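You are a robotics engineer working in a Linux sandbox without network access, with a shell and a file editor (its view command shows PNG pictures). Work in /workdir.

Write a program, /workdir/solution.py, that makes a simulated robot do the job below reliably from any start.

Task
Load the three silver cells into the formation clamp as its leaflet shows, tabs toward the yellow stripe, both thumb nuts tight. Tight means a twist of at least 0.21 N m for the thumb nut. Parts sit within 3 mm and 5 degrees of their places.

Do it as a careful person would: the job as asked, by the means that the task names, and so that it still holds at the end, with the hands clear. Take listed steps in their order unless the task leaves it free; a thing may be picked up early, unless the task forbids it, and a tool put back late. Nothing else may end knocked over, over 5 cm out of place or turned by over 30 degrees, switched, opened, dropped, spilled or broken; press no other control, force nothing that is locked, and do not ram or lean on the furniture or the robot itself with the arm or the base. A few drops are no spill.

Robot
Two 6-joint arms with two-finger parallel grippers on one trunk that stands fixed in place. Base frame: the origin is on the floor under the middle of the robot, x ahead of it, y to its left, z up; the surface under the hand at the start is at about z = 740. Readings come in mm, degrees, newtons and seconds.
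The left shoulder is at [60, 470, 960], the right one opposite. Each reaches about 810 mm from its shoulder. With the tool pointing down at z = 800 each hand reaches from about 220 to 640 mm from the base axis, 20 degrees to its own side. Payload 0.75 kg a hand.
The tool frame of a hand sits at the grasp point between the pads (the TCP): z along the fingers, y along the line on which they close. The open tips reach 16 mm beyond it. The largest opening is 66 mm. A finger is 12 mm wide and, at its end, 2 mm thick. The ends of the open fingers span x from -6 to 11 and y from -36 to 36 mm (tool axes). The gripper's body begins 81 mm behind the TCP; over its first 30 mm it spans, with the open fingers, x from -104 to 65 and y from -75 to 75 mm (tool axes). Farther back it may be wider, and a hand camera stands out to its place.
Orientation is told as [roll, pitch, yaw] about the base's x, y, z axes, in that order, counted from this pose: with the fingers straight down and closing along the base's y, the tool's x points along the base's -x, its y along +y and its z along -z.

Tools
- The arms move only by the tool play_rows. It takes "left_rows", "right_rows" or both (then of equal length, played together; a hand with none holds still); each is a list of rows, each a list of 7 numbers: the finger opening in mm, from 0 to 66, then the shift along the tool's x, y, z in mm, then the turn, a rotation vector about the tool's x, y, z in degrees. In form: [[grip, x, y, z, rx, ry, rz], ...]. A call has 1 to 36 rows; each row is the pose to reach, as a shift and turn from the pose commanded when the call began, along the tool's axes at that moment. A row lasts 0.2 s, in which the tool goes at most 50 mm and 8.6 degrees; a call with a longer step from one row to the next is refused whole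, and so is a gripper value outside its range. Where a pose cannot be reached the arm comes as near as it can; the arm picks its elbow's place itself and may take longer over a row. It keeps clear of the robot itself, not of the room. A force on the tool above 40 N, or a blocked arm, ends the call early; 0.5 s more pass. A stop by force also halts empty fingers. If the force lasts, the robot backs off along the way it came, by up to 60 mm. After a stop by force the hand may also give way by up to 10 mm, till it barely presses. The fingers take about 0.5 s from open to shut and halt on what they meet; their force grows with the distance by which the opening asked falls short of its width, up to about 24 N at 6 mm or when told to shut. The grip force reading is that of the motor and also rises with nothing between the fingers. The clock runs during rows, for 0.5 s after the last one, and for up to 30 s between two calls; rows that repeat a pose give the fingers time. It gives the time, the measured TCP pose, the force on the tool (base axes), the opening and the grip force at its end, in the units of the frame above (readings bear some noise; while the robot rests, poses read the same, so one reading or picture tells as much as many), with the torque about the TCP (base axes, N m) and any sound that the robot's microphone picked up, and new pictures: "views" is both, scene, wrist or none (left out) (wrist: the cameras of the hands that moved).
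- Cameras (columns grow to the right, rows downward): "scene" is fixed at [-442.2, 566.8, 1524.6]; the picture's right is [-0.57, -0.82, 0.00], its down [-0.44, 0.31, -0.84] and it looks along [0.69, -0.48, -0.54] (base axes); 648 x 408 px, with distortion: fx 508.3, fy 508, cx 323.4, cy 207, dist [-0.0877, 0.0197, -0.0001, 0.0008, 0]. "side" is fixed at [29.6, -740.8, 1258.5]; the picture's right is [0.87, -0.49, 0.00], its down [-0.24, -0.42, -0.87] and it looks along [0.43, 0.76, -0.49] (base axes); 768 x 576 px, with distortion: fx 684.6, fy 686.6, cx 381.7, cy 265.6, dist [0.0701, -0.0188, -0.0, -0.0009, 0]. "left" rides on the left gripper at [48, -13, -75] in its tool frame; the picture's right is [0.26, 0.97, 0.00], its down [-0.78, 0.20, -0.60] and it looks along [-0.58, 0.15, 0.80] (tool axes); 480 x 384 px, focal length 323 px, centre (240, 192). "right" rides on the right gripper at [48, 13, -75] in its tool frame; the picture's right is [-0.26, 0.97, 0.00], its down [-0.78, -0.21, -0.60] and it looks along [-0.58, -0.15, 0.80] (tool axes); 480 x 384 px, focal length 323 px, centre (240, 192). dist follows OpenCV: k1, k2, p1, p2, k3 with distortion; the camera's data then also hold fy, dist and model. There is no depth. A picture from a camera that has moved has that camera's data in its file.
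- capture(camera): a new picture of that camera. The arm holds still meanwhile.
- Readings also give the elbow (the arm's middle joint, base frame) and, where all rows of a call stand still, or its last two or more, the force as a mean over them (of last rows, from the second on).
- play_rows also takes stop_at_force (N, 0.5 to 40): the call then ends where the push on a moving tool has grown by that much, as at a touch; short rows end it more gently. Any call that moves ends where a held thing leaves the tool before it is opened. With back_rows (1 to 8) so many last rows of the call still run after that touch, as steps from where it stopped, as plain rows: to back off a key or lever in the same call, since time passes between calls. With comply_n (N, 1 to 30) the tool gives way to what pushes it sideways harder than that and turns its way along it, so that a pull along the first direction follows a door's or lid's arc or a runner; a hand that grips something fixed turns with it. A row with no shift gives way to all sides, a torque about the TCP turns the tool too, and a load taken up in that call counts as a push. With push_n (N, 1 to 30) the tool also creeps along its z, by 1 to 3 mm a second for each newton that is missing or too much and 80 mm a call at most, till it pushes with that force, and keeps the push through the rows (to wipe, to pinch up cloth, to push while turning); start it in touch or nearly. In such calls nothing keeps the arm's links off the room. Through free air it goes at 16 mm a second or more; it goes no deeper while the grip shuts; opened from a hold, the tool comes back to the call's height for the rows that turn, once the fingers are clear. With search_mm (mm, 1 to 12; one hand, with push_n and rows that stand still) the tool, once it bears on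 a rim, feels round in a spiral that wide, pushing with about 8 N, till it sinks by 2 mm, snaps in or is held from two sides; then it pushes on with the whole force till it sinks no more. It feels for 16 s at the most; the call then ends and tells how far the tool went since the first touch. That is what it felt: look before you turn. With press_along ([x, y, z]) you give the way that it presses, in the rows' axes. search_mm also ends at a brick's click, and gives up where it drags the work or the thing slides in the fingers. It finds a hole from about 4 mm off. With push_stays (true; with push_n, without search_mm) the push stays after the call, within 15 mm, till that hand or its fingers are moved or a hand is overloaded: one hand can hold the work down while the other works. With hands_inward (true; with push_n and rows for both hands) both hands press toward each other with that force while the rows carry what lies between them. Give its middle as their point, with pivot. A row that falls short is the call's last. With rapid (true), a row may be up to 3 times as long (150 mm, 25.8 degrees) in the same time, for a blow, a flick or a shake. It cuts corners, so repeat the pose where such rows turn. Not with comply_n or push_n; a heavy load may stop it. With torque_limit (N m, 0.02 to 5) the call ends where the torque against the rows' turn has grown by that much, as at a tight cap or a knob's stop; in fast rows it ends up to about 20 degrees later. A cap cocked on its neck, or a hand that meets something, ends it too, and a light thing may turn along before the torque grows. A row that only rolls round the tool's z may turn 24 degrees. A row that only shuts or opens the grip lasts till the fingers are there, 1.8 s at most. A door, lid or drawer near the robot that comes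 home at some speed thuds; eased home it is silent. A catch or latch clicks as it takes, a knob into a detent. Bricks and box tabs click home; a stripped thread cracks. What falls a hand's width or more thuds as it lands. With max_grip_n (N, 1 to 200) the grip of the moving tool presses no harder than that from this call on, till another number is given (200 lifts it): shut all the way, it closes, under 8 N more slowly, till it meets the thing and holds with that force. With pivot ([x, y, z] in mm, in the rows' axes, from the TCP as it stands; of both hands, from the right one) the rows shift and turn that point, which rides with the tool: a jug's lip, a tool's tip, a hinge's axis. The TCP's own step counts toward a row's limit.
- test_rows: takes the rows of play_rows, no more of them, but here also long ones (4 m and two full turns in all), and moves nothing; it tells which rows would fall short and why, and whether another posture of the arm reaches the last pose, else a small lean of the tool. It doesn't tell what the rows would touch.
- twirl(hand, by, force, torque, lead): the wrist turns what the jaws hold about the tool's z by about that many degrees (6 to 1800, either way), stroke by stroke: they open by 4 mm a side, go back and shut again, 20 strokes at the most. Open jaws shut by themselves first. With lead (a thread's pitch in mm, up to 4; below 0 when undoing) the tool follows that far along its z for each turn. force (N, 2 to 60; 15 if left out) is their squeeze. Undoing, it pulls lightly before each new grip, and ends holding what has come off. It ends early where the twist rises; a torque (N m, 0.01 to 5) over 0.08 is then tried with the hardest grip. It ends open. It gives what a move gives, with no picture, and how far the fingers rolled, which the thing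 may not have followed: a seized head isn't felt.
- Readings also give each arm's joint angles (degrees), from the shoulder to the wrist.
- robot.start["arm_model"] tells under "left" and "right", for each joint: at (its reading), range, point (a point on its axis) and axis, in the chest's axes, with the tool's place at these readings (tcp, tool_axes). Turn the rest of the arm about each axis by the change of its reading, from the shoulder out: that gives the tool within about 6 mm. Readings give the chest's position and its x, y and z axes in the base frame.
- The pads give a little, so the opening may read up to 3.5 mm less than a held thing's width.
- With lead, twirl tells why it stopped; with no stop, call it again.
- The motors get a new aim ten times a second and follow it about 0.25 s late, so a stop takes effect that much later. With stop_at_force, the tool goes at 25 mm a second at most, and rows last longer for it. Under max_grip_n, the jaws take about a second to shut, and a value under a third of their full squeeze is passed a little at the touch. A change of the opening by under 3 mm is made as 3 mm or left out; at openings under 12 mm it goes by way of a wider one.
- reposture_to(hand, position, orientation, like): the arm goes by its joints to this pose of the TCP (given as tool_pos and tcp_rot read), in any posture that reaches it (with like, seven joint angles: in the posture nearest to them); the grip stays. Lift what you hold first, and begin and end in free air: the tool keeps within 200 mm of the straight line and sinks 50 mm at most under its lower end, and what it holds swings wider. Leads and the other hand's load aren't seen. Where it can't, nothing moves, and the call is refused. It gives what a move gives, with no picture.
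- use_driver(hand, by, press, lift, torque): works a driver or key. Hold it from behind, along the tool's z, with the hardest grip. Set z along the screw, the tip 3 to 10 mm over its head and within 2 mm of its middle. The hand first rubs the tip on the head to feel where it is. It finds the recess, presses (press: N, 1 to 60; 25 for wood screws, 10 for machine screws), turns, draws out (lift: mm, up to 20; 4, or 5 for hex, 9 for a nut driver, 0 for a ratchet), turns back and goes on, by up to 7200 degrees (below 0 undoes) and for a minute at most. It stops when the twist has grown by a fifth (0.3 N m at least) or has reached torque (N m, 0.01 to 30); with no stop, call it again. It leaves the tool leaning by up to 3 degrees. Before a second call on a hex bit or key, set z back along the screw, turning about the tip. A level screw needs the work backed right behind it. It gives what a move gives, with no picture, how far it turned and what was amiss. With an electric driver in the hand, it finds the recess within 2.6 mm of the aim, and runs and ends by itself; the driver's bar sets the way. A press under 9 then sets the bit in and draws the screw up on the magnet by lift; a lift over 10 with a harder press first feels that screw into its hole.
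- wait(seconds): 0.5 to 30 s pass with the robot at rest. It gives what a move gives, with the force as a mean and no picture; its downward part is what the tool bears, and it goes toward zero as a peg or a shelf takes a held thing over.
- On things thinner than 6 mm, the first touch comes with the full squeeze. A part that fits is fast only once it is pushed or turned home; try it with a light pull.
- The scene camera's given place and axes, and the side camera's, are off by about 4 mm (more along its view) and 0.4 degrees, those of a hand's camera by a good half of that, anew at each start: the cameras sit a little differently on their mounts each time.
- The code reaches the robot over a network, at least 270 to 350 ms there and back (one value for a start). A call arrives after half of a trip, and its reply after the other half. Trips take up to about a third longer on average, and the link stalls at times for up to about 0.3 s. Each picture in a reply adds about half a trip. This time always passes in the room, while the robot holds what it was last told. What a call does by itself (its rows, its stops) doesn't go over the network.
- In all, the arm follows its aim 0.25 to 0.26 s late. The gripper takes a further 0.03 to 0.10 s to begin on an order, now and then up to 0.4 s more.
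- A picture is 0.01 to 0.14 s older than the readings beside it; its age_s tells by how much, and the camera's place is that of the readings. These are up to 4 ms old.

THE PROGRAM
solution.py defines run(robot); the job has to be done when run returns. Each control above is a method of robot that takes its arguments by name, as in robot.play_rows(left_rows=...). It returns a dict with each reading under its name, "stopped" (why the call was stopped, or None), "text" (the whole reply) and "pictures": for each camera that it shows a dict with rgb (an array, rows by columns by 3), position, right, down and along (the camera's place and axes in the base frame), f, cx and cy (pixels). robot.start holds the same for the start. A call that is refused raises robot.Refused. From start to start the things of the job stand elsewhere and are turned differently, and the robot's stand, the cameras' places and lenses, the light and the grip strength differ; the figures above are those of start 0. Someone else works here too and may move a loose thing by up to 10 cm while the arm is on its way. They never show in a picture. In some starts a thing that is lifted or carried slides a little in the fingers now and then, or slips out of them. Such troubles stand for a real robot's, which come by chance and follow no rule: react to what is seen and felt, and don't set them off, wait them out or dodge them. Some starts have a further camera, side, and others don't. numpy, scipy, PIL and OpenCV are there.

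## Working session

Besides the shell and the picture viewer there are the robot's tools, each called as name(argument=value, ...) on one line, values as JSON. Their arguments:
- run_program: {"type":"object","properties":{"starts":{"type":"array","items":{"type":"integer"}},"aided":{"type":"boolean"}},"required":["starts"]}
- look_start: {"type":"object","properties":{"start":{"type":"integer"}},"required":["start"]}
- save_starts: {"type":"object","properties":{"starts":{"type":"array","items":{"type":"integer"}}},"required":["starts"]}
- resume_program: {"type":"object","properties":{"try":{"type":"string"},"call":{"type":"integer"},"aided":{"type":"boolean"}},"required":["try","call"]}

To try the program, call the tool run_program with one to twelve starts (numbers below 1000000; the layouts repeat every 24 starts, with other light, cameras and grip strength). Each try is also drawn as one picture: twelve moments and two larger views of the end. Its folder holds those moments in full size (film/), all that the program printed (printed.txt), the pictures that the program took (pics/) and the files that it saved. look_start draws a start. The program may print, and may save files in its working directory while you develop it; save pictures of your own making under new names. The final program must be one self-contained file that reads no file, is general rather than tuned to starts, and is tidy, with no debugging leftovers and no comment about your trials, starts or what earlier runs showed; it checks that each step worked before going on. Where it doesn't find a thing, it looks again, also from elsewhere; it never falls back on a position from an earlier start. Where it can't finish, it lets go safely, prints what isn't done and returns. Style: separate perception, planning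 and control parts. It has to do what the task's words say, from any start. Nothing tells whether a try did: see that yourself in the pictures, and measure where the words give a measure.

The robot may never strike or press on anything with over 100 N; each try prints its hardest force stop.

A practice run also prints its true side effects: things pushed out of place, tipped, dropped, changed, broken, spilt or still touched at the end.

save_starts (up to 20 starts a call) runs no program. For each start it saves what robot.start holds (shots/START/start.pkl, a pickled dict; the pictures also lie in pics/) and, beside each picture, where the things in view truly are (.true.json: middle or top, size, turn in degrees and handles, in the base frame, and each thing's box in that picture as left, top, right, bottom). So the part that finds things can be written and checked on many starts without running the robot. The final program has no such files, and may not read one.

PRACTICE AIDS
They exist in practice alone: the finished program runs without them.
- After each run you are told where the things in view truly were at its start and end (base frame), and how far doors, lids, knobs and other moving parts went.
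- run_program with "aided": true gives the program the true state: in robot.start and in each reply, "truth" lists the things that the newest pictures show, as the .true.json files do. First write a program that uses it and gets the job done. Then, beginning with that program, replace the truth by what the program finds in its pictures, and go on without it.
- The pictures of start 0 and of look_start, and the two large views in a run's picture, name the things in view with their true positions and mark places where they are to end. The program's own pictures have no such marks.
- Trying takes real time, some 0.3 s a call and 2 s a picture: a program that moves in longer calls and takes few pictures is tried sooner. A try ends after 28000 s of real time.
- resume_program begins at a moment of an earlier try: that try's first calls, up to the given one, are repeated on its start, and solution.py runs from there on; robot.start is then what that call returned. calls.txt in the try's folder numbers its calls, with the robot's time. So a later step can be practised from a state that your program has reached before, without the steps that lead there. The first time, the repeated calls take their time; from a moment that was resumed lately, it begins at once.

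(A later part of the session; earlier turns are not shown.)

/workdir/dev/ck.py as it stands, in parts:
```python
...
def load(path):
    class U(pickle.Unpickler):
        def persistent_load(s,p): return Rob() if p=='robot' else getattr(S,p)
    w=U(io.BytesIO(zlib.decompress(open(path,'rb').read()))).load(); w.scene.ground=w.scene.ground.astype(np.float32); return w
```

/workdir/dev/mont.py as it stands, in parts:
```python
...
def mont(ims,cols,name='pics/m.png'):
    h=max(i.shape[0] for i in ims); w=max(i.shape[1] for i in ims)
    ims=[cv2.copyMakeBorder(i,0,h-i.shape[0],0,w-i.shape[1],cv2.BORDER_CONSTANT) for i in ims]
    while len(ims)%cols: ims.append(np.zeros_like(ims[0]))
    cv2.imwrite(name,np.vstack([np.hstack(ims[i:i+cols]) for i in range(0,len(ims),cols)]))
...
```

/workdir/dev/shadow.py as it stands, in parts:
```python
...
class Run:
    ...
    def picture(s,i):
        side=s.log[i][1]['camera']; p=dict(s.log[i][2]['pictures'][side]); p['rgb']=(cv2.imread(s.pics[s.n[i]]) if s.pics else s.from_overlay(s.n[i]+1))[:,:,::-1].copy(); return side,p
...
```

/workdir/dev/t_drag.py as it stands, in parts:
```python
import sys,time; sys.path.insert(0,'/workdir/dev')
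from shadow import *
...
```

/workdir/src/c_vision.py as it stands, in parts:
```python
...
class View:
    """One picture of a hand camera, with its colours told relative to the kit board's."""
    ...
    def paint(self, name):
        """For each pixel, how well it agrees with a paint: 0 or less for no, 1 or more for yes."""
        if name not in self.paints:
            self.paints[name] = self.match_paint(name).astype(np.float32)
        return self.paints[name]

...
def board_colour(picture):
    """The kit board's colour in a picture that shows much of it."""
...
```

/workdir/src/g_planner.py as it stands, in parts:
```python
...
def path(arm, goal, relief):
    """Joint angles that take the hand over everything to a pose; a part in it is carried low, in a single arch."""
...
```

View /workdir/runs/044_start127/film.png

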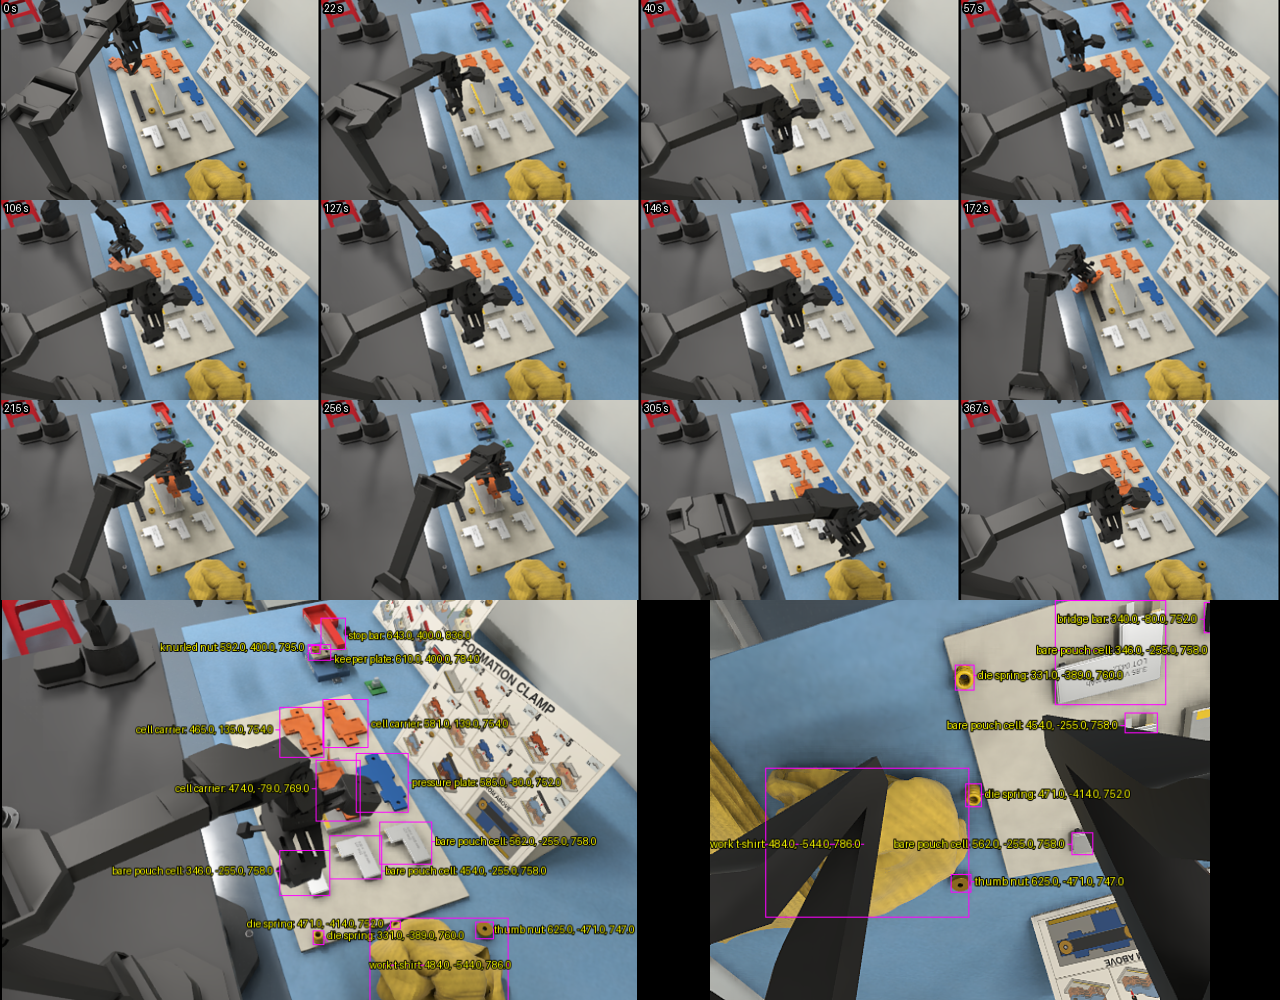

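```bash
cd /workdir && cat dev/mont.py; python3 - <<'E'
import sys,glob,cv2; sys.path.insert(0,'dev')
from mont import mont
P=sorted(glob.glob('runs/044_start127/raw/*.png')); print(len(P),[p.split('/')[-1][:-4] for p in P])
ims=[]
for p in [p for p in P if not p.split('/')[-1].startswith('000')][:8]+P[-24:-12]:
    im=cv2.resize(cv2.imread(p),None,fx=.8,fy=.8,interpolation=cv2.INTER_AREA); cv2.putText(im,p.split('/')[-1][:-4],(4,18),0,.6,(0,0,255),2); ims.append(im)
mont(ims,5,'pics/m.png')
E
```

```text
import pickle,sys,cv2,numpy as np
def pics(run):
    L=pickle.load(open(run+'/log.pkl','rb')); out={}
    for tag,r in L:
        for c,p in r.get('pictures',{}).items():
            if c in('left','right') : out[tag]=(c,p,r)
            out[tag+':'+c]=(c,p,r)
    return out
def mont(ims,cols,name='pics/m.png'):
    h=max(i.shape[0] for i in ims); w=max(i.shape[1] for i in ims)
    ims=[cv2.copyMakeBorder(i,0,h-i.shape[0],0,w-i.shape[1],cv2.BORDER_CONSTANT) for i in ims]
    while len(ims)%cols: ims.append(np.zeros_like(ims[0]))
    cv2.imwrite(name,np.vstack([np.hstack(ims[i:i+cols]) for i in range(0,len(ims),cols)]))
if __name__=='__main__':
    P=pics(sys.argv[1]); cols=int(sys.argv[2]); k=float(sys.argv[3]); ims=[]
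    for t in sys.argv[4:]:
        im=cv2.resize(np.ascontiguousarray(P[t][1]['rgb'][:,:,::-1]),None,fx=k,fy=k,interpolation=cv2.INTER_CUBIC)
        cv2.putText(im,t,(4,16),0,0.55,(0,255,255),1); ims.append(im)
    mont(ims,cols)
def scatter(x,y,w=240,h=220,t=''):
    im=np.full((h,w,3),255,np.uint8); x=np.asarray(x);y=np.asarray(y); a=np.abs(x).max()*1.05; b=np.abs(y).max()*1.05
    cv2.line(im,(w//2,0),(w//2,h),(200,200,200)); cv2.line(im,(0,h//2),(w,h//2),(200,200,200)); cv2.rectangle(im,(0,0),(w-1,h-1),(0,0,0))
    for u,v in zip(x,y): cv2.circle(im,(int(w/2*(1+u/a)),int(h/2*(1-v/b))),2,(200,0,0),-1)
    cv2.putText(im,'%s x%.2f y%.2f'%(t,a,b),(3,12),0,.4,(0,0,0)); return im
55 ['000_left', '000_right', '000_scene', '000_side', '005_right', '008_right', '011_right', '014_right', '017_right', '019_right', '022_right', '026_left', '029_left', '032_left', '035_left', '038_left', '042_left', '044_left', '052_left', '054_left', '063_left', '069_right', '071_right', '081_right', '085_right', '087_right', '093_right', '095_right', '097_right', '102_right', '106_right', '109_right', '112_right', '114_right', '119_right', '121_right', '125_right', '127_right', '129_right', '131_right', '134_right', '136_right', '139_right', '142_right', '144_right', '146_right', '149_right', '151_right', '153_right', '156_left', '159_left', '161_left', '163_left', '167_right', '170_right']
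```

View /workdir/pics/m.png

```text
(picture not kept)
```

```bash
cd /workdir && cat src/c_vision.py src/c_xsearch.py
```

```text
# ======================================================================
# Perception: pictures, edges and pose fits
# ======================================================================

EDGE_TRUST = {None: 0.5, "steel": 0.5}
MODEL_ERROR = 0.3


def ramp(values, zero, one):
    return np.clip((values - zero) / (one - zero), 0, 1)


def widened(mask, radius):
    disc = cv2.getStructuringElement(cv2.MORPH_ELLIPSE, (2 * radius + 1,) * 2)
    return cv2.dilate(mask.astype(np.uint8), disc) > 0


def sample(image, places):
    places = places.astype(np.float32)
    return cv2.remap(image.astype(np.float32, copy=False), places[..., 0], places[..., 1],
                     cv2.INTER_LINEAR, borderMode=cv2.BORDER_REPLICATE)


class View:
    """One picture of a hand camera, with its colours told relative to the kit board's."""

    def __init__(self, picture, camera, board_colour, covered):
        self.rgb = picture["rgb"].astype(np.float32)
        self.focal = picture["f"]
        self.centre = np.array([picture["cx"], picture["cy"]]) - 0.5
        self.camera, self.covered = camera, covered
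        logs = np.log(cv2.GaussianBlur(self.rgb, (0, 0), 0.7) + 6) - np.log(board_colour + 6)
        self.red, self.blue = logs[..., 0] - logs[..., 1], logs[..., 2] - logs[..., 1]
        self.light = logs.max(2)
        self.paints = {}

    def paint(self, name):
        """For each pixel, how well it agrees with a paint: 0 or less for no, 1 or more for yes."""
        if name not in self.paints:
            self.paints[name] = self.match_paint(name).astype(np.float32)
        return self.paints[name]

    def match_paint(self, name):
        red, blue, light = self.red, self.blue, self.light
        lit = ramp(light, -2.0, -1.5)
        if name == "orange":
            return ramp(red, 0.08, 0.36) * ramp(blue + 1.6 * red, -0.25, 0.0)
        if name == "blue":
            return ramp(blue - red, 0.85, 1.15) * lit
        if name == "yellow":
            return ramp(blue, -0.15, -0.6) * ramp(blue + 1.6 * red, 0.0, -0.25)
        if name == "stripe":
            return ramp(blue, -0.08, -0.33) * ramp(blue + 1.6 * red, 0.05, -0.15)
        if name == "black":
            return np.clip(0.3 - light, 0, 2.5) / 0.9 * ramp(np.hypot(red, blue), 0.5, 0.3) - 0.7
        warmth = cv2.GaussianBlur(red - blue, (0, 0), 0.8)
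        if name == "steel":
            return np.clip(0.05 - warmth, 0, 0.2) / 0.09 * ramp(warmth, -0.45, -0.3) * lit - 0.85
        return ramp(warmth, -0.55, -0.15) * ramp(warmth, 0.5, 0.25) * lit

    def project(self, points):
        local = apply(inverse(self.camera), points)
        return local[..., :2] / np.maximum(local[..., 2:], 1.0) * self.focal + self.centre

    def rays(self, pixels):
        slopes = (pixels - self.centre) / self.focal
        return np.concatenate([slopes, np.ones_like(slopes[..., :1])], -1) @ self.camera[:3, :3].T

    def on_plane(self, pixels, height):
        rays, eye = self.rays(pixels), self.camera[:3, 3]
        return eye + rays * (height - eye[2]) / np.minimum(rays[..., 2:], -0.05)

    def shows(self, pixels, border=3):
        """Which pixels lie in the picture and clear of the fingers."""
        size = np.array(self.covered.shape[::-1])
        index = np.clip(np.round(pixels), 0, size - 1).astype(int)
        inside = ((pixels >= border) & (pixels <= size - 1 - border)).all(-1)
        return inside & ~self.covered[index[..., 1], index[..., 0]]

    def silhouette(self, things, above=-np.inf, paint=None):
        """The pixels that the things take up, the kit board aside.

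        What stays under a height is left out, unless it could pass for something of a paint.
        """
        solids = [(apply(thing.pose, solid.rings), solid.paint or thing.solids[0].paint)
                  for thing in things for solid in thing.solids if solid is not BOARD]
        mask = np.zeros(self.covered.shape, np.uint8)
        for rings, colour in sorted(solids, key=lambda solid: round(solid[0][..., 2].max())):
            counts = rings[..., 2].max() > above or colour == paint or (colour, paint) == ("stripe", "yellow")
            low, high = np.clip(16 * self.project(rings), -1e5, 1e5).astype(np.int32)
            sides = np.stack([low, high, np.roll(high, 1, 0), np.roll(low, 1, 0)], 1)
            for polygon in [low, high, *sides]:
                cv2.fillPoly(mask, [polygon], int(counts), shift=4)
        return mask > 0


def hidden(points, eye, things, owner=None):
    """Which points the things hide from the eye; the owner is the thing they lie on."""
    out = np.zeros(len(points), bool)
    for thing in things:
        into = inverse(thing.pose)
        local, local_eye = apply(into, points), apply(into, eye)
        for solid in thing.solids:
            out |= solid.hides(local_eye, local, -0.7 if thing is owner else 0.7)
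    return out


def edge_offsets(view, pixels, normals, paint, reach):
    """Where, along each normal, the paint ends (px); NaN where it doesn't within reach."""
    steps = np.arange(-reach - 4, reach + 4.1, 0.5)
    across = np.c_[-normals[:, 1], normals[:, 0]]
    lines = pixels[:, None] + steps[:, None] * normals[:, None]
    strips = [lines + side * across[:, None] for side in (-1, 0, 1)]
    colours = np.mean([sample(view.rgb, strip) for strip in strips], 0)
    change = np.zeros(lines.shape[:2])
    change[:, 1:-1] = np.linalg.norm(colours[:, 2:] - colours[:, :-2], axis=2)
    if paint:
        match = np.mean([sample(view.paint(paint), strip) for strip in strips], 0)
        total = np.cumsum(match, 1)
        drop = (total[:, 7:-9] - total[:, 2:-14] - total[:, 13:-3] + total[:, 8:-8]) / 5
    else:
        drop = change[:, 8:-8] / 30
    clear = view.shows(lines, 0)
    clear = clear[:, 8:-8] & clear[:, 3:-13] & clear[:, 13:-3]
    merit = np.minimum(drop, 1) * clear * np.exp(-0.5 * (steps[8:-8] / reach) ** 2)
    best, rows = merit.argmax(1), np.arange(len(pixels))
    found = (drop[rows, best] > 0.35) & clear[rows, best]
    near = np.arange(-3, 4)
    window = change[rows[:, None], best[:, None] + 8 + near]
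    peak = best + 8 + near[(window * np.exp(-0.5 * (near / 3.0) ** 2)).argmax(1)]
    around = change[rows[:, None], peak[:, None] + np.arange(-2, 3)]
    weights = np.maximum(around - 0.5 * around.max(1, keepdims=True), 1e-6)
    offsets = steps[peak] + 0.5 * (weights @ np.arange(-2, 3)) / weights.sum(1)
    return np.where(found, offsets, np.nan)


def match_edges(view, thing, scenery, reach):
    """The thing's visible edge points, their normals in the picture and where each was found."""
    eye, rows = view.camera[:3, 3], []
    own_eye = apply(inverse(thing.pose), eye)
    by_face = thing.kind == "nut" and reach <= 5 and abs(unit(own_eye)[2]) > 0.35
    for solid in (NUT_TOP if own_eye[2] > 0 else NUT_UNDERSIDE) if by_face else thing.solids:
        if solid.edges == "none":
            continue
        local, tangents, outward = solid.visible_edges(own_eye)
        points = apply(thing.pose, local)
        pixels = view.project(points)
        keep = view.shows(pixels) & (apply(inverse(view.camera), points)[:, 2] > 20)
        if keep.any():
            keep[keep] = ~hidden(points[keep], eye, scenery, thing)
        alike = [other for other in scenery if other is not thing and other.solids[0].paint == solid.paint]
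        if keep.any() and solid.paint in ("orange", "yellow"):
            keep[keep] = ~hidden(eye + 4 * (points[keep] - eye), eye, alike)
        if not keep.any():
            continue
        local, pixels = local[keep], pixels[keep]
        heading = view.project(apply(thing.pose, local + tangents[keep])) - pixels
        normals = unit(np.c_[heading[:, 1], -heading[:, 0]])
        away = view.project(apply(thing.pose, local + outward[keep])) - pixels
        normals *= np.sign((normals * away).sum(1))[:, None]
        offsets = edge_offsets(view, pixels, normals, solid.paint, reach)
        weight = np.clip(np.linalg.norm(heading, axis=1), 0.2, 1.0) * EDGE_TRUST.get(solid.paint, 1)
        targets = (normals * pixels).sum(1) + offsets
        thing.expected += len(local)
        rows.append(np.c_[local, normals, targets, weight][np.isfinite(offsets)])
    return np.vstack(rows) if rows else np.zeros((0, 7))


def edge_equations(view, thing, matches):
    """Misfits in px, and their slopes against a nudge of the thing and of the camera."""
    points, normals = apply(thing.pose, matches[:, :3]), matches[:, 3:5]
    local = apply(inverse(view.camera), points)
    slopes = local[:, :2] / local[:, 2:]
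    misfit = (normals * (slopes * view.focal + view.centre)).sum(1) - matches[:, 5]
    pull = np.c_[normals, -(normals * slopes).sum(1)] * view.focal / local[:, 2:]
    pull = pull @ view.camera[:3, :3].T
    by_thing = np.c_[pull, np.cross(points - thing.pose[:3, 3], pull)]
    by_camera = -np.c_[pull, np.cross(points - view.camera[:3, 3], pull)]
    return misfit, by_thing, by_camera


def fit_poses(views, things, scenery, camera_firmness=None, reaches=(8, 4, 2.5)):
    """Moves the things, as far as their firmness allows, onto the edges in the views.

    With a camera_firmness, the camera of the only view moves too. Returns the covariance of
    the camera's pose followed by those of the things.
    """
    def frames():
        return [views[0].camera] + [thing.pose for thing in things]

    priors = frames()
    firmness = [camera_firmness] + [thing.firmness for thing in things]
    for reach in reaches:
        for thing in things:
            thing.expected = 0
        matches = [(view, n, match_edges(view, thing, scenery, reach))
                   for view in views for n, thing in enumerate(things, 1)]
        for tolerance in (reach, 0.6 * reach, 0.4 * reach):
            normal, gradient = np.zeros((6 * len(priors),) * 2), np.zeros(6 * len(priors))
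            for n, (frame, firm) in enumerate(zip(frames(), firmness)):
                block = slice(6 * n, 6 * n + 6)
                normal[block, block] = information(1e-4, 1e-4) if firm is None else firm
                gradient[block] = normal[block, block] @ difference(frame, priors[n])
            for thing in things:
                thing.matched = 0
            for view, n, match in matches:
                misfit, by_thing, by_camera = edge_equations(view, things[n - 1], match)
                blur = np.hypot(1, MODEL_ERROR * np.linalg.norm(by_thing[:, :3], axis=1))
                weight = match[:, 6] / (blur * (1 + (misfit / (tolerance * blur)) ** 2)) ** 2
                slopes, index = np.c_[by_camera, by_thing], np.r_[0:6, 6 * n:6 * n + 6]
                normal[np.ix_(index, index)] += slopes.T @ (slopes * weight[:, None])
                gradient[index] += slopes.T @ (misfit * weight)
                things[n - 1].matched += int((np.abs(misfit) < 1.25 * blur).sum())
            step = -np.linalg.solve(normal, gradient).reshape(-1, 6)
            if camera_firmness is not None:
                views[0].camera = nudged(views[0].camera, step[0])
            for thing, move in zip(things, step[1:]):
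                if thing.firmness is not None:
                    thing.pose = nudged(thing.pose, move)
    covariance = np.linalg.inv(normal)
    return [covariance[n:n + 6, n:n + 6] for n in range(0, len(normal), 6)]


def fit_part(view, part, scenery, reaches):
    """Fits one part; a bar also from guesses along its length, till one of its ends is found."""
    start = part.pose
    for shift in (0, -7, 7, -14, 14, -21, 21) if part.kind == "bar" else ():
        guess = Thing("bar", start @ pose(shift * Y_AXIS), part.firmness)
        others = [guess if thing is part else thing for thing in scenery]
        fit_poses([view], [guess], others, reaches=reaches)
        at_end = np.abs(match_edges(view, guess, others, 2.5)[:, 1]) > BAR_REACH - 0.1
        if at_end.sum() > 5:
            part.pose = start @ pose(shift * Y_AXIS)
            break
    fit_poses([view], [part], scenery, reaches=reaches)


def board_colour(picture):
    """The kit board's colour in a picture that shows much of it."""
    rgb = cv2.blur(picture["rgb"], (5, 5)).reshape(-1, 3).astype(float)
    logs = np.log(rgb + 6)
    tint = np.c_[logs[:, 0] - logs[:, 1], logs[:, 2] - logs[:, 1]]
    chosen = (np.abs(tint - (0.05, -0.1)).max(1) < 0.2) & (rgb[:, 1] > 70)
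    for radius in (0.08, 0.05, 0.03, 0.03):
        if not chosen.any():
            return None
        middle = np.median(tint[chosen], 0)
        chosen = (np.linalg.norm(tint - middle, axis=1) < radius) & (rgb[:, 1] > 70)
    return np.median(rgb[chosen], 0) if chosen.mean() > 0.02 else None


def finger_cover(picture, mount, opening, margin=4):
    """The pixels that the fingers take up."""
    cover = np.zeros(picture["rgb"].shape[:2], np.uint8)
    for side in (-1, 1):
        local = apply(inverse(mount), finger_corners(opening, side)[1:])
        pixels = local[..., :2] / np.maximum(local[..., 2:], 2) * picture["f"]
        pixels += (picture["cx"], picture["cy"])
        for pair in zip(pixels, pixels[1:]):
            cv2.fillConvexPoly(cover, cv2.convexHull(np.vstack(pair).astype(np.int32)), 1)
    return widened(cover, margin)


def mount_from_fingers(shots, mount, colour):
    """The camera's place on the hand, from the fingers' outlines in (picture, opening) pairs."""
    views = [View(picture, mount, colour, np.zeros(picture["rgb"].shape[:2], bool))
             for picture, _ in shots]
    shift = np.zeros(3)
    for reach in (20, 14, 8, 4, 2.5):
        slopes, misfits = [], []
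        for view, (_, opening), side in ((v, s, side) for v, s in zip(views, shots) for side in (-1, 1)):
            view.camera = pose(shift) @ mount
            inside = view.project(np.array([0, side * (opening / 2 + 4), -5]))
            for start, end in (FINGER_EDGES + (0, opening / 2, 0)) * (1, side, 1):
                points = start + np.linspace(0.12, 0.88, 14)[:, None] * (end - start)
                pixels = view.project(points)
                normal = unit((pixels[-1] - pixels[0])[::-1] * (1, -1))
                normals = np.tile(normal * np.sign(normal @ (pixels[0] - inside)), (14, 1))
                offsets = edge_offsets(view, pixels, normals, "black", reach)
                rows = np.c_[points, normals, (normals * pixels).sum(1) + offsets]
                misfit, _, by_camera = edge_equations(view, Thing("", np.eye(4)),
                                                      rows[np.isfinite(offsets)])
                slopes.append(by_camera[:, :3])
                misfits.append(misfit)
        slopes, misfits, step = np.vstack(slopes), np.hstack(misfits), np.zeros(3)
        for tolerance in (reach, 0.5 * reach, 0.3 * reach):
            weighted = slopes.T / (1 + ((misfits + slopes @ step) / tolerance) ** 2) ** 2
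            step = -np.linalg.solve(weighted @ slopes + np.eye(3), weighted @ misfits + shift)
        shift += step
    return pose(shift) @ mount


# ======================================================================
# Perception: finding things whose place is not known
# ======================================================================

FLAT = information((12, 12, 0.15), (0.1, 0.1, 20))
ROUGH = information((12, 12, 4), (0.01, 0.01, 20))
ASKEW = information((12, 12, 1.5), (6, 6, 20))
SEARCH_GRID = Relief.grid(0)[50:290, 110:590]
CLAMP_GRID = Relief.grid(0)[110:250, 260:440]


def plan_evidence(views, paint, grid, known):
    """Seen from above, for or against a paint at each grid point: from -1 to 1, 0 if unseen."""
    total, weights = 0, 1e-12
    for view in views:
        pixels = view.project(grid)
        weight = view.shows(pixels) * (sample(view.silhouette(known, grid[0, 0, 2], paint), pixels) < 0.5)
        weight = weight / np.sum((grid - view.camera[:3, 3]) ** 2, -1)
        total = total + weight * (2 * np.clip(sample(view.paint(paint), pixels), 0, 1) - 1)
        weights = weights + weight
    return (total / weights).astype(np.float32)


def stencil(solid, frame, grain):
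    """A filter that answers 1 to a solid's outline filled with its paint and ringed by others."""
    reach = int((np.linalg.norm(solid.outline, axis=1).max() + 10) / grain)
    offsets = (np.indices((2 * reach + 1,) * 2).transpose(1, 2, 0) - reach) * grain
    depth = solid.depth_at(offsets @ frame[:2, :2])
    inside, ring = depth > 0, (depth < -2) & (depth > -10)
    return ((inside / inside.sum() - ring / ring.sum()) / 2).astype(np.float32)


def best_outline(views, solids, grid, known, yaws=range(0, 360, 5), attitude=np.eye(4)):
    """The score and flat pose of the best match of some solids' outlines on a grid."""
    grain = grid[1, 0, 0] - grid[0, 0, 0]
    evidence = [plan_evidence(views, solid.paint, grid + solid.high * UP, known) for solid in solids]
    best = (-np.inf, None)
    for yaw in yaws:
        frame = flat_pose(0, 0, 0, yaw) @ attitude
        score = np.mean([cv2.filter2D(plan, -1, stencil(solid, frame, grain), borderType=cv2.BORDER_CONSTANT)
                         for plan, solid in zip(evidence, solids)], 0)
        if score.max() > best[0]:
            best = score.max(), pose(grid[np.unravel_index(score.argmax(), score.shape)]) @ frame
    return best


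def fitness(views, thing, known, relief):
    """How well a fitted part's edges agree, and its silhouettes and the patches of its paint cover each other.

    A part that would be sunk in what it lies on fits the worse.
    """
    paint, foot = thing.solids[0].paint, apply(thing.pose, SKINS[thing.kind])[:, 2].min()
    common = either = 0
    for view in views:
        shape = view.silhouette([thing])
        clear = widened(shape, 4) & ~view.covered & ~view.silhouette(known, foot + 2, paint)
        painted = widened(view.paint(paint) > 0.5, 2)
        painted = ~widened(~painted, 2)
        common += (shape & painted & clear).sum()
        either += ((shape | painted) & clear).sum()
    sunk = relief.laid(thing.kind, thing.pose, -6)[2, 3] - thing.pose[2, 3]
    return (common / (either + 30) + thing.agreement) / 2 - np.clip(0.06 * (sunk - 1.5), 0, 0.2)


def oddly_laid(kind, frame):
    """Whether a flat part is the wrong way up, or a nut on its rim."""
    return kind != "spring" and tilt_of(frame) > 45 and not (kind == "nut" and upside_down(frame))


def best_fit(views, guesses, known, relief):
    """Of (kind, level pose) guesses, the part that fits the views best, with its score.

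    A part is taken to lie level and in a usual way unless something else fits clearly better.
    """
    fitted = []
    for kind, frame in guesses:
        on_top, beside = (relief.laid(kind, frame, radius) for radius in (0, -6))
        thing = Thing(kind, beside if KINDS[kind].round and gap(on_top, beside)[0] > 10 else on_top, ROUGH)
        fit_poses(views, [thing], known + [thing], reaches=(12, 6))
        level = thing.pose
        odd = 0.04 * oddly_laid(kind, level)
        on_top, beside = (relief.laid(kind, level, radius) for radius in (0, -6))
        options, tipped = [(on_top, FLAT, odd)], relief.settled(kind, level)
        if KINDS[kind].round and gap(on_top, beside)[0] > 2:
            options.append((beside, FLAT, odd + 0.02))
        if gap(tipped, level)[1] > 3:
            options.append((tipped, ASKEW, odd + 0.03))
        for start, firmness, handicap in options:
            thing = Thing(kind, start, firmness)
            thing.firmness = np.linalg.inv(fit_poses(views, [thing], known + [thing], reaches=(6, 4, 2.5))[1])
            score = fitness(views, thing, known, relief) - handicap
            fitted.append((score if thing.agreement > 0.4 else 0, thing))
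    return max(fitted, key=lambda pair: pair[0])


def find_flat_part(views, kind, known, relief):
    """A carrier, cell, plate or bar that is not among the known things, or None."""
    attitudes = [np.eye(4)] if kind == "bar" else [np.eye(4), TURNED_OVER]
    for grid in (SEARCH_GRID, CLAMP_GRID + 30 * UP, CLAMP_GRID + 60 * UP):
        matches = [best_outline(views, SHAPES[kind][:1], grid, known, attitude=attitude) for attitude in attitudes]
        guesses = [(kind, frame) for score, frame in matches if score > 0.3]
        score, thing = best_fit(views, guesses, known, relief) if guesses else (0, None)
        if score > 0.5:
            return thing
    return None


def yellow_spots(views, known):
    """Where yellow patches of the size of a spring or nut lie, the most often seen first."""
    spots, relief = [], Relief(known)
    for view in views:
        mask = (view.paint("yellow") > 0.5) & ~view.covered & ~widened(view.silhouette(known, np.inf, "yellow"), 2)
        _, _, stats, middles = cv2.connectedComponentsWithStats(widened(mask, 1).astype(np.uint8))
        points = view.on_plane(middles, 5)
        for level in np.arange(15, min(POST_TOP, view.camera[2, 3] - 40), 5):
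            higher = view.on_plane(middles, level)
            points = np.where(relief.under(higher, -6)[:, None] > level - 10, higher, points)
        areas = stats[:, 4] * np.sum((points - view.camera[:3, 3]) ** 2, 1) / view.focal ** 2
        spots += list(points[(areas > 180) & (areas < 1400) & (BOARD.depth_at(points) > -110)
                             & (points[:, 0] < 205)])
    spots, middles = np.reshape(spots, (-1, 3)), []
    while len(spots):
        near = np.linalg.norm(spots[:, None] - spots, axis=2) < 18
        group = near[near.sum(1).argmax()]
        middles.append(spots[group].mean(0))
        spots = spots[~group]
    return middles


def find_round_part(views, spot, kinds, known, relief):
    """The spring or nut, standing or not, that lies at a spot, with its score."""
    attitudes = {"spring": [(0, 0)] + [(yaw, 90) for yaw in range(0, 180, 45)],
                 "nut": [(0, 0), (0, 180)] + [(yaw, 90) for yaw in range(0, 360, 60)]}
    guesses = [(kind, flat_pose(*spot, yaw) @ pose(axes=turn(X_AXIS, tilt)) @ pose(-KINDS[kind].middle))
               for kind in kinds for yaw, tilt in attitudes[kind]]
    views = [view for view in views if view.shows(view.project(spot))]
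    return best_fit(views, guesses, known, relief) if views else (0, None)


def table_depths(view):
    """For each pixel, how far inside the kit board's outline its ray meets the table's level."""
    pixels = np.indices(view.covered.shape)[::-1].transpose(1, 2, 0)
    return BOARD.depth_at(view.on_plane(pixels, TABLE_LEVEL))


def table_tint(views):
    """The table's colour, from the strip of it that runs round the kit board."""
    strips = [~view.covered & (np.abs(table_depths(view) + 18) < 12) for view in views]
    return np.median(np.vstack([np.c_[view.red[strip], view.blue[strip]] for view, strip in zip(views, strips)]), 0)


def sight_lines(view, known, table):
    """For each pixel, 1 if it shows the bare table, the kit board or one of the known things; else 0."""
    tint = np.dstack([view.red, view.blue])
    clear = (table_depths(view) > -12) & (np.linalg.norm(tint, axis=2) < 0.2)
    clear |= np.linalg.norm(tint - table, axis=2) < 0.2
    for thing in known:
        shape = view.silhouette([thing])
        clear |= widened(shape, 3) & widened(shape & (view.paint(thing.solids[0].paint) > 0.5), 8)
    return ~widened(~clear, 1)


class Clutter:
    """What lies beside the kit and is no part of it: the space that no view has seen through."""
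    LEVELS = np.r_[0, 30:100:10]

    def __init__(self):
        self.looks = np.zeros((len(self.LEVELS), *Relief.SIZE), np.int16)
        self.free, self.table = self.looks > 0, None

    def carve(self, view, known):
        clear = sight_lines(view, known, self.table)
        for looks, free, level in zip(self.looks, self.free, self.LEVELS):
            pixels = view.project(Relief.grid(TABLE_LEVEL + level))
            seen = view.shows(pixels)
            looks += seen
            free |= seen & (sample(clear, pixels) > 0.5)

    def tiers(self):
        """Heights to allow for where the bare table does not show, with the overhangs up to each level."""
        grid = Relief.grid(TABLE_LEVEL)
        bare = (BOARD.depth_at(grid) > -6) | (grid[..., 0] < BOARD.outline[:, 0].min()) | self.free[0]
        foreign = widened(~widened(bare, 6), 6)
        inward = cv2.distanceTransform(foreign.astype(np.uint8), cv2.DIST_L2, 5) * Relief.GRAIN
        beyond = grid[..., 0] - BOARD.outline[:, 0].max()
        tiers = [np.minimum(1.5 * inward, np.where(beyond > 50, 270, 100))]
        around = widened(foreign & (beyond < 0), 25)
        for looks, free, level in zip(self.looks[1:], self.free[1:], self.LEVELS[1:]):
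            hull = around & (looks >= 2) & ~free
            tiers.append(np.maximum(tiers[-1], (level + 8) * widened(~widened(~hull, 4), 6)))
        return TABLE_LEVEL + np.array(tiers, np.float32)


class Undercut:
    """Like a relief, but a point may lie under what overhangs it, and no margin is kept round the clutter."""
    HEADROOM = 8.0

    def __init__(self, things, tiers):
        disc = cv2.getStructuringElement(cv2.MORPH_ELLIPSE, (9, 9))
        self.reliefs = [Relief(things, cv2.erode(ground, disc)) for ground in tiers]

    def under(self, points, radius=0):
        tier = np.searchsorted(TABLE_LEVEL + Clutter.LEVELS[:-1] - self.HEADROOM, points[..., 2])
        return np.choose(tier, [relief.under(points, radius) for relief in self.reliefs])
```

```bash
cd /workdir && cat > dev/t_bright.py <<'E'
import sys,glob,cv2,json; sys.path.insert(0,'/workdir/dev')
from shadow import *
from mont import mont
def pic(p):
    j=json.load(open(p[:-4]+'.json')); j['rgb']=cv2.imread(p)[:,:,::-1].copy(); return j
if __name__=='__main__':
    P=sorted(glob.glob('runs/044_start127/raw/*_right.png')); print(json.load(open(P[1][:-4]+'.json')))
    col=board_colour(pic(P[1])); print('board colour',col)
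    ims=[]
    for p in P[1:5]+P[-8:]:
        j=pic(p); j.setdefault('f',323); j.setdefault('cx',240); j.setdefault('cy',192)
        v=View(j,np.eye(4),col,np.zeros((384,480),bool)); print(p[-13:],board_colour(j))
        im=j['rgb'][:,:,::-1].copy(); cv2.putText(im,p[-13:-4],(4,18),0,.6,(0,0,255),2)
        st=cv2.cvtColor((np.clip(v.paint('steel'),0,1)*255).astype(np.uint8),cv2.COLOR_GRAY2BGR)
        ims+=[cv2.resize(x,None,fx=.66,fy=.66,interpolation=cv2.INTER_AREA) for x in (im,st)]
    mont(ims,6,'pics/m.png')
E
python3 dev/t_bright.py
```

```text
{'position': [293.2, -108.4, 1153.0], 'right': [-0.1835, 0.9801, -0.0749], 'down': [0.9058, 0.1983, 0.3745], 'along': [0.3819, 0.0009, -0.9242], 'f': 322.7, 'cx': 240.0, 'cy': 192.0, 'age_s': 0.113}
board colour [252. 252. 243.]
005_right.png [252. 252. 243.]
008_right.png [239. 234. 215.]
011_right.png [225. 220. 202.]
014_right.png [232. 227. 208.]
142_right.png [232. 227. 208.]
144_right.png [221. 216. 198.]
146_right.png [221. 217. 199.]
149_right.png [241. 236. 216.]
151_right.png [254. 254. 235.]
153_right.png [246. 241. 221.]
167_right.png [100.  99.  98.]
170_right.png [83. 83. 83.]
```

View /workdir/pics/m.png

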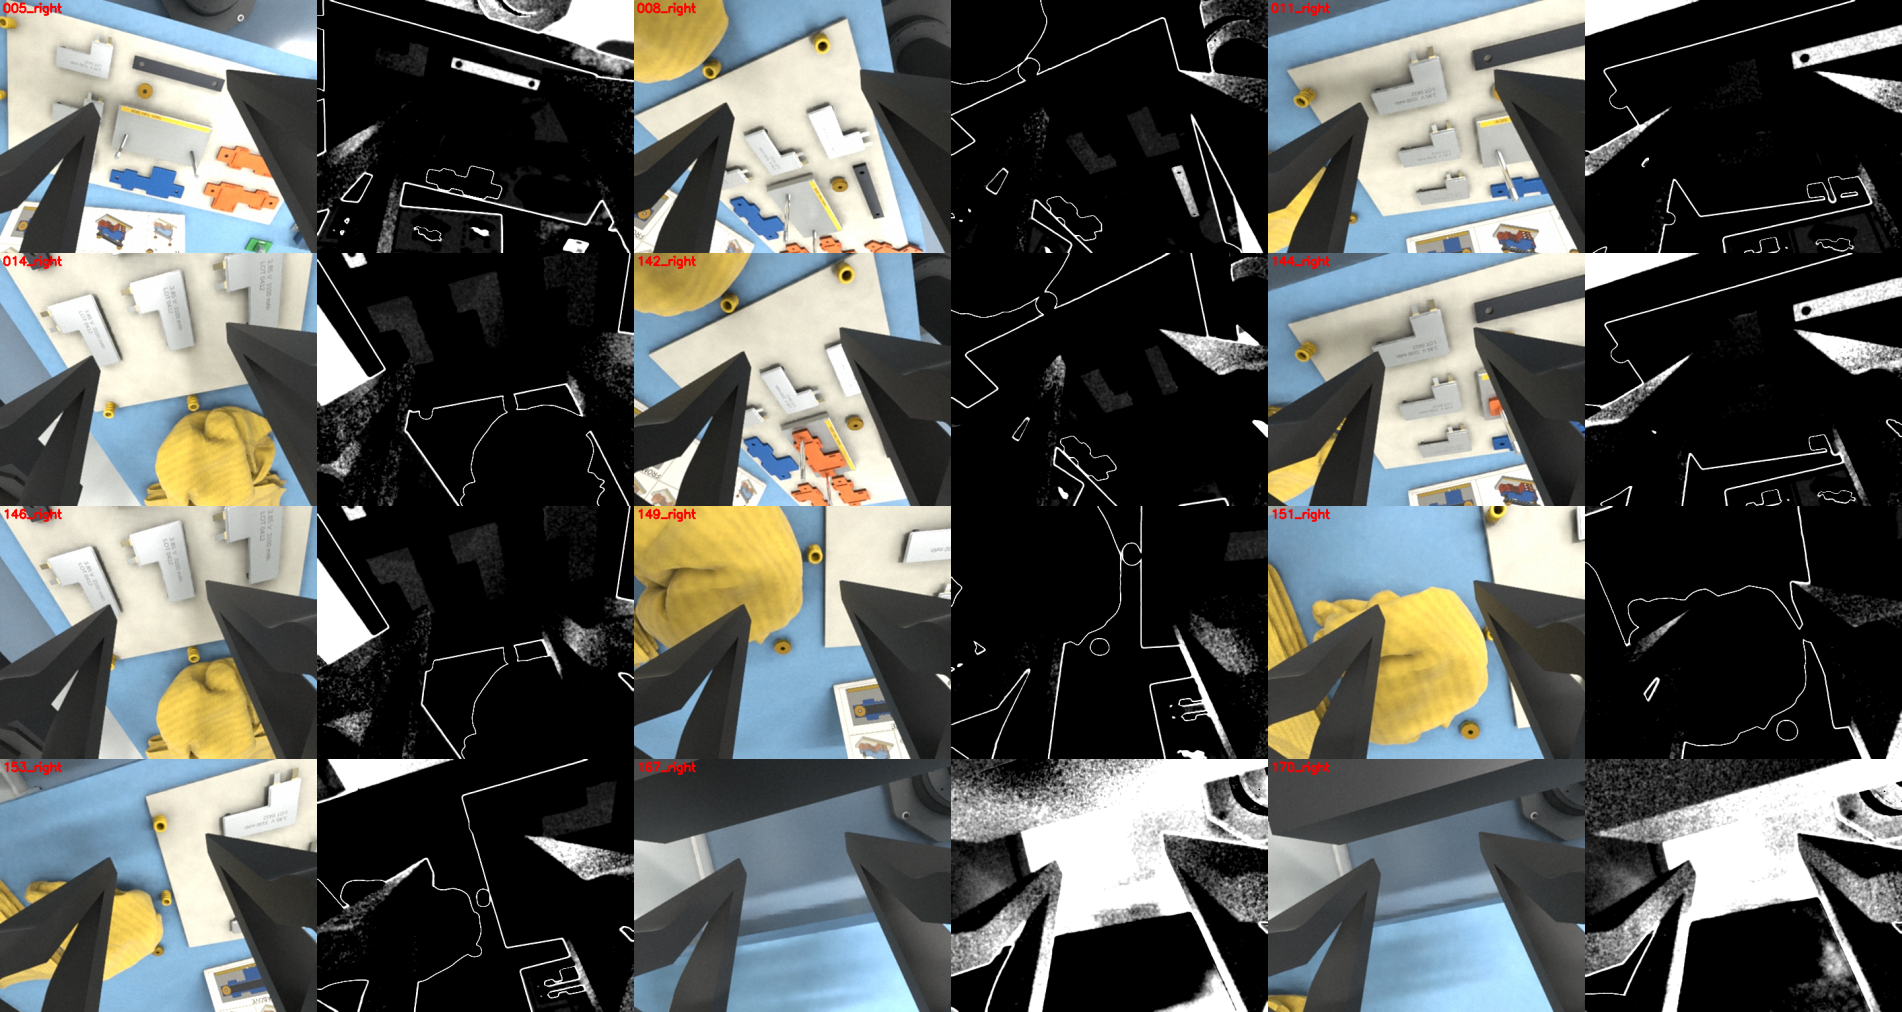

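```bash
cd /workdir && cat > dev/t_bright2.py <<'E'
import sys,glob,cv2,json,os; sys.path.insert(0,'/workdir/dev')
from shadow import *
def warm(c): return np.log(c[0]+6)-np.log(c[2]+6)
def unclipped(picture,top=246):
    rgb = cv2.blur(picture["rgb"], (5, 5)).reshape(-1, 3).astype(float)
    logs = np.log(rgb + 6)
    tint = np.c_[logs[:, 0] - logs[:, 1], logs[:, 2] - logs[:, 1]]
    usable=(rgb[:,1]>70)&(rgb.max(1)<top)
    chosen = (np.abs(tint - (0.05, -0.1)).max(1) < 0.2) & usable
    for radius in (0.08, 0.05, 0.03, 0.03):
        if not chosen.any(): return None,0
        middle = np.median(tint[chosen], 0)
        chosen = (np.linalg.norm(tint - middle, axis=1) < radius) & usable
    return np.median(rgb[chosen], 0),chosen.mean()
if __name__=='__main__':
  rows=[]
  for d in sorted(glob.glob('runs/0[34]*_start*')):
    if int(d[5:8])<34: continue
    for side in ('right','left'):
        P=[p for p in sorted(glob.glob(d+'/raw/*_%s.*g'%side),key=lambda p:int(p.split('/')[-1].split('_')[0])) if not p.split('/')[-1].startswith('000')][:4]
        if len(P)<4 or int(P[0].split('/')[-1].split('_')[0])>40: continue
        pics=[{'rgb':cv2.imread(p)[:,:,::-1].copy()} for p in P]
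        old=board_colour(pics[0]); new=[unclipped(p) for p in pics]
        if old is None: print(d,side,'none'); continue
        ref=np.median([warm(c) for c,f in new[1:] if c is not None])
        rows.append((d[5:],side,old,warm(old)-ref,warm(new[0][0])-ref,new[0][1],ref,[round(warm(c)-ref,3) for c,f in new[1:]],[round((p['rgb'].max(2)>=253).mean(),2) for p in pics]))
  print(len(rows))
  for r in sorted(rows,key=lambda r:-max(abs(r[3]),abs(r[4])))[:22]: print(r[0],r[1][0],r[2],'old %.3f new %.3f frac %.2f ref %.3f'%r[3:7],np.array(r[7]).tolist(),np.array(r[8]).tolist())
  print('most clipped')
  for r in sorted(rows,key=lambda r:-sum(r[8]))[:10]: print(r[0],r[1][0],r[2],'old %.3f new %.3f frac %.2f ref %.3f'%r[3:7],np.array(r[7]).tolist(),np.array(r[8]).tolist())
  print('levels',np.percentile([r[2][1] for r in rows],[0,5,25,50,75,95,100]))
E
python3 dev/t_bright2.py
```

```text
168
044_start127 r [252. 252. 243.] old -0.068 new 0.011 frac 0.16 ref 0.104 [0.001, -0.003, 0.0] [0.25, 0.09, 0.08, 0.09]
041_start102 r [152. 143. 127.] old -0.017 new -0.017 frac 0.32 ref 0.189 [-0.019, 0.002, 0.0] [0.0, 0.01, 0.0, 0.0]
044_start126 l [148. 144. 127.] old -0.013 new -0.013 frac 0.21 ref 0.160 [-0.009, 0.0, 0.002] [0.0, 0.0, 0.0, 0.0]
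034_start52 r [169. 152. 131.] old 0.013 new 0.013 frac 0.33 ref 0.232 [-0.003, 0.005, 0.0] [0.0, 0.0, 0.0, 0.0]
038_start84 r [162. 156. 139.] old -0.013 new -0.013 frac 0.37 ref 0.160 [-0.012, 0.007, 0.0] [0.0, 0.01, 0.0, 0.0]
036_start78 l [179. 178. 154.] old -0.010 new -0.010 frac 0.22 ref 0.155 [-0.005, 0.0, 0.009] [0.0, 0.0, 0.0, 0.0]
042_start118 r [131. 127. 116.] old -0.010 new -0.010 frac 0.30 ref 0.126 [-0.004, 0.0, 0.005] [0.0, 0.0, 0.0, 0.0]
044_start126 r [176. 165. 141.] old -0.010 new -0.010 frac 0.35 ref 0.223 [-0.012, 0.0, 0.0] [0.0, 0.02, 0.0, 0.0]
036_start83 r [138. 133. 118.] old -0.010 new -0.010 frac 0.27 ref 0.159 [-0.01, 0.001, 0.0] [0.0, 0.0, 0.0, 0.0]
041_start102 l [161. 159. 146.] old -0.009 new -0.009 frac 0.21 ref 0.103 [-0.003, 0.0, 0.008] [0.0, 0.0, 0.0, 0.0]
042_start112 r [151. 148. 130.] old -0.008 new -0.008 frac 0.24 ref 0.152 [-0.012, 0.001, 0.0] [0.0, 0.0, 0.0, 0.0]
041_start97 r [157. 147. 136.] old 0.008 new 0.008 frac 0.25 ref 0.130 [-0.008, 0.0, 0.001] [0.0, 0.01, 0.0, 0.0]
044_start122 r [146. 147. 140.] old -0.008 new -0.008 frac 0.26 ref 0.048 [-0.003, 0.001, 0.0] [0.0, 0.02, 0.0, 0.0]
034_start50 r [165. 162. 150.] old 0.008 new 0.008 frac 0.25 ref 0.084 [0.001, -0.0, 0.0] [0.0, 0.01, 0.0, 0.0]
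042_start110 r [184. 178. 162.] old -0.008 new -0.008 frac 0.32 ref 0.131 [-0.003, 0.0, 0.002] [0.0, 0.01, 0.0, 0.0]
036_start79 r [168. 153. 128.] old 0.008 new 0.008 frac 0.30 ref 0.253 [-0.007, 0.0, 0.002] [0.0, 0.0, 0.0, 0.0]
038_start85 l [178. 164. 143.] old -0.008 new -0.008 frac 0.23 ref 0.219 [0.0, 0.01, -0.012] [0.0, 0.0, 0.0, 0.0]
037_start67 l [168. 160. 147.] old -0.008 new -0.008 frac 0.24 ref 0.136 [0.001, 0.0, -0.008] [0.0, 0.0, 0.0, 0.0]
042_start113 r [171. 166. 148.] old -0.007 new -0.007 frac 0.27 ref 0.147 [-0.009, 0.0, 0.003] [0.0, 0.01, 0.0, 0.0]
038_start89 l [144. 134. 117.] old 0.007 new 0.007 frac 0.23 ref 0.191 [-0.001, 0.002, 0.0] [0.0, 0.0, 0.0, 0.0]
042_start112 l [161. 153. 135.] old 0.007 new 0.007 frac 0.15 ref 0.162 [0.0, 0.0, -0.011] [0.0, 0.0, 0.0, 0.0]
036_start81 l [160. 154. 141.] old 0.007 new 0.007 frac 0.14 ref 0.114 [0.007, 0.0, -0.003] [0.0, 0.0, 0.0, 0.0]
most clipped
044_start127 r [252. 252. 243.] old -0.068 new 0.011 frac 0.16 ref 0.104 [0.001, -0.003, 0.0] [0.25, 0.09, 0.08, 0.09]
042_start114 l [228. 217. 195.] old 0.000 new -0.002 frac 0.17 ref 0.152 [0.006, 0.0, -0.004] [0.09, 0.08, 0.05, 0.02]
042_start119 r [208. 200. 175.] old 0.001 new -0.003 frac 0.29 ref 0.167 [-0.004, 0.0, 0.004] [0.06, 0.04, 0.0, 0.0]
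034_start54 r [209. 207. 182.] old -0.001 new 0.001 frac 0.33 ref 0.135 [-0.0, 0.001, 0.0] [0.02, 0.06, 0.0, 0.0]
037_start61 r [210. 200. 181.] old -0.001 new 0.002 frac 0.25 ref 0.146 [-0.001, 0.0, 0.0] [0.06, 0.0, 0.02, 0.0]
044_start124 l [224. 212. 184.] old 0.003 new 0.002 frac 0.16 ref 0.188 [0.0, -0.004, 0.002] [0.04, 0.0, 0.03, 0.01]
041_start100 r [197. 184. 158.] old -0.005 new -0.001 frac 0.31 ref 0.218 [-0.005, 0.002, 0.0] [0.01, 0.05, 0.0, 0.0]
036_start72 l [192. 198. 193.] old 0.004 new 0.004 frac 0.20 ref -0.009 [0.004, -0.002, 0.0] [0.0, 0.0, 0.0, 0.06]
038_start88 l [189. 182. 162.] old -0.004 new -0.004 frac 0.14 ref 0.153 [0.002, 0.0, -0.006] [0.0, 0.02, 0.04, 0.0]
034_start59 l [205. 194. 175.] old 0.005 new 0.006 frac 0.19 ref 0.148 [0.006, -0.002, 0.0] [0.01, 0.0, 0.0, 0.04]
levels [121.   134.35 148.   160.   174.25 198.65 252.  ]
```

save_starts(starts=[127])

```text
shots/127: start.pkl, pics/000_scene.true.json, pics/000_right.true.json, pics/000_left.true.json, pics/000_side.true.json
```

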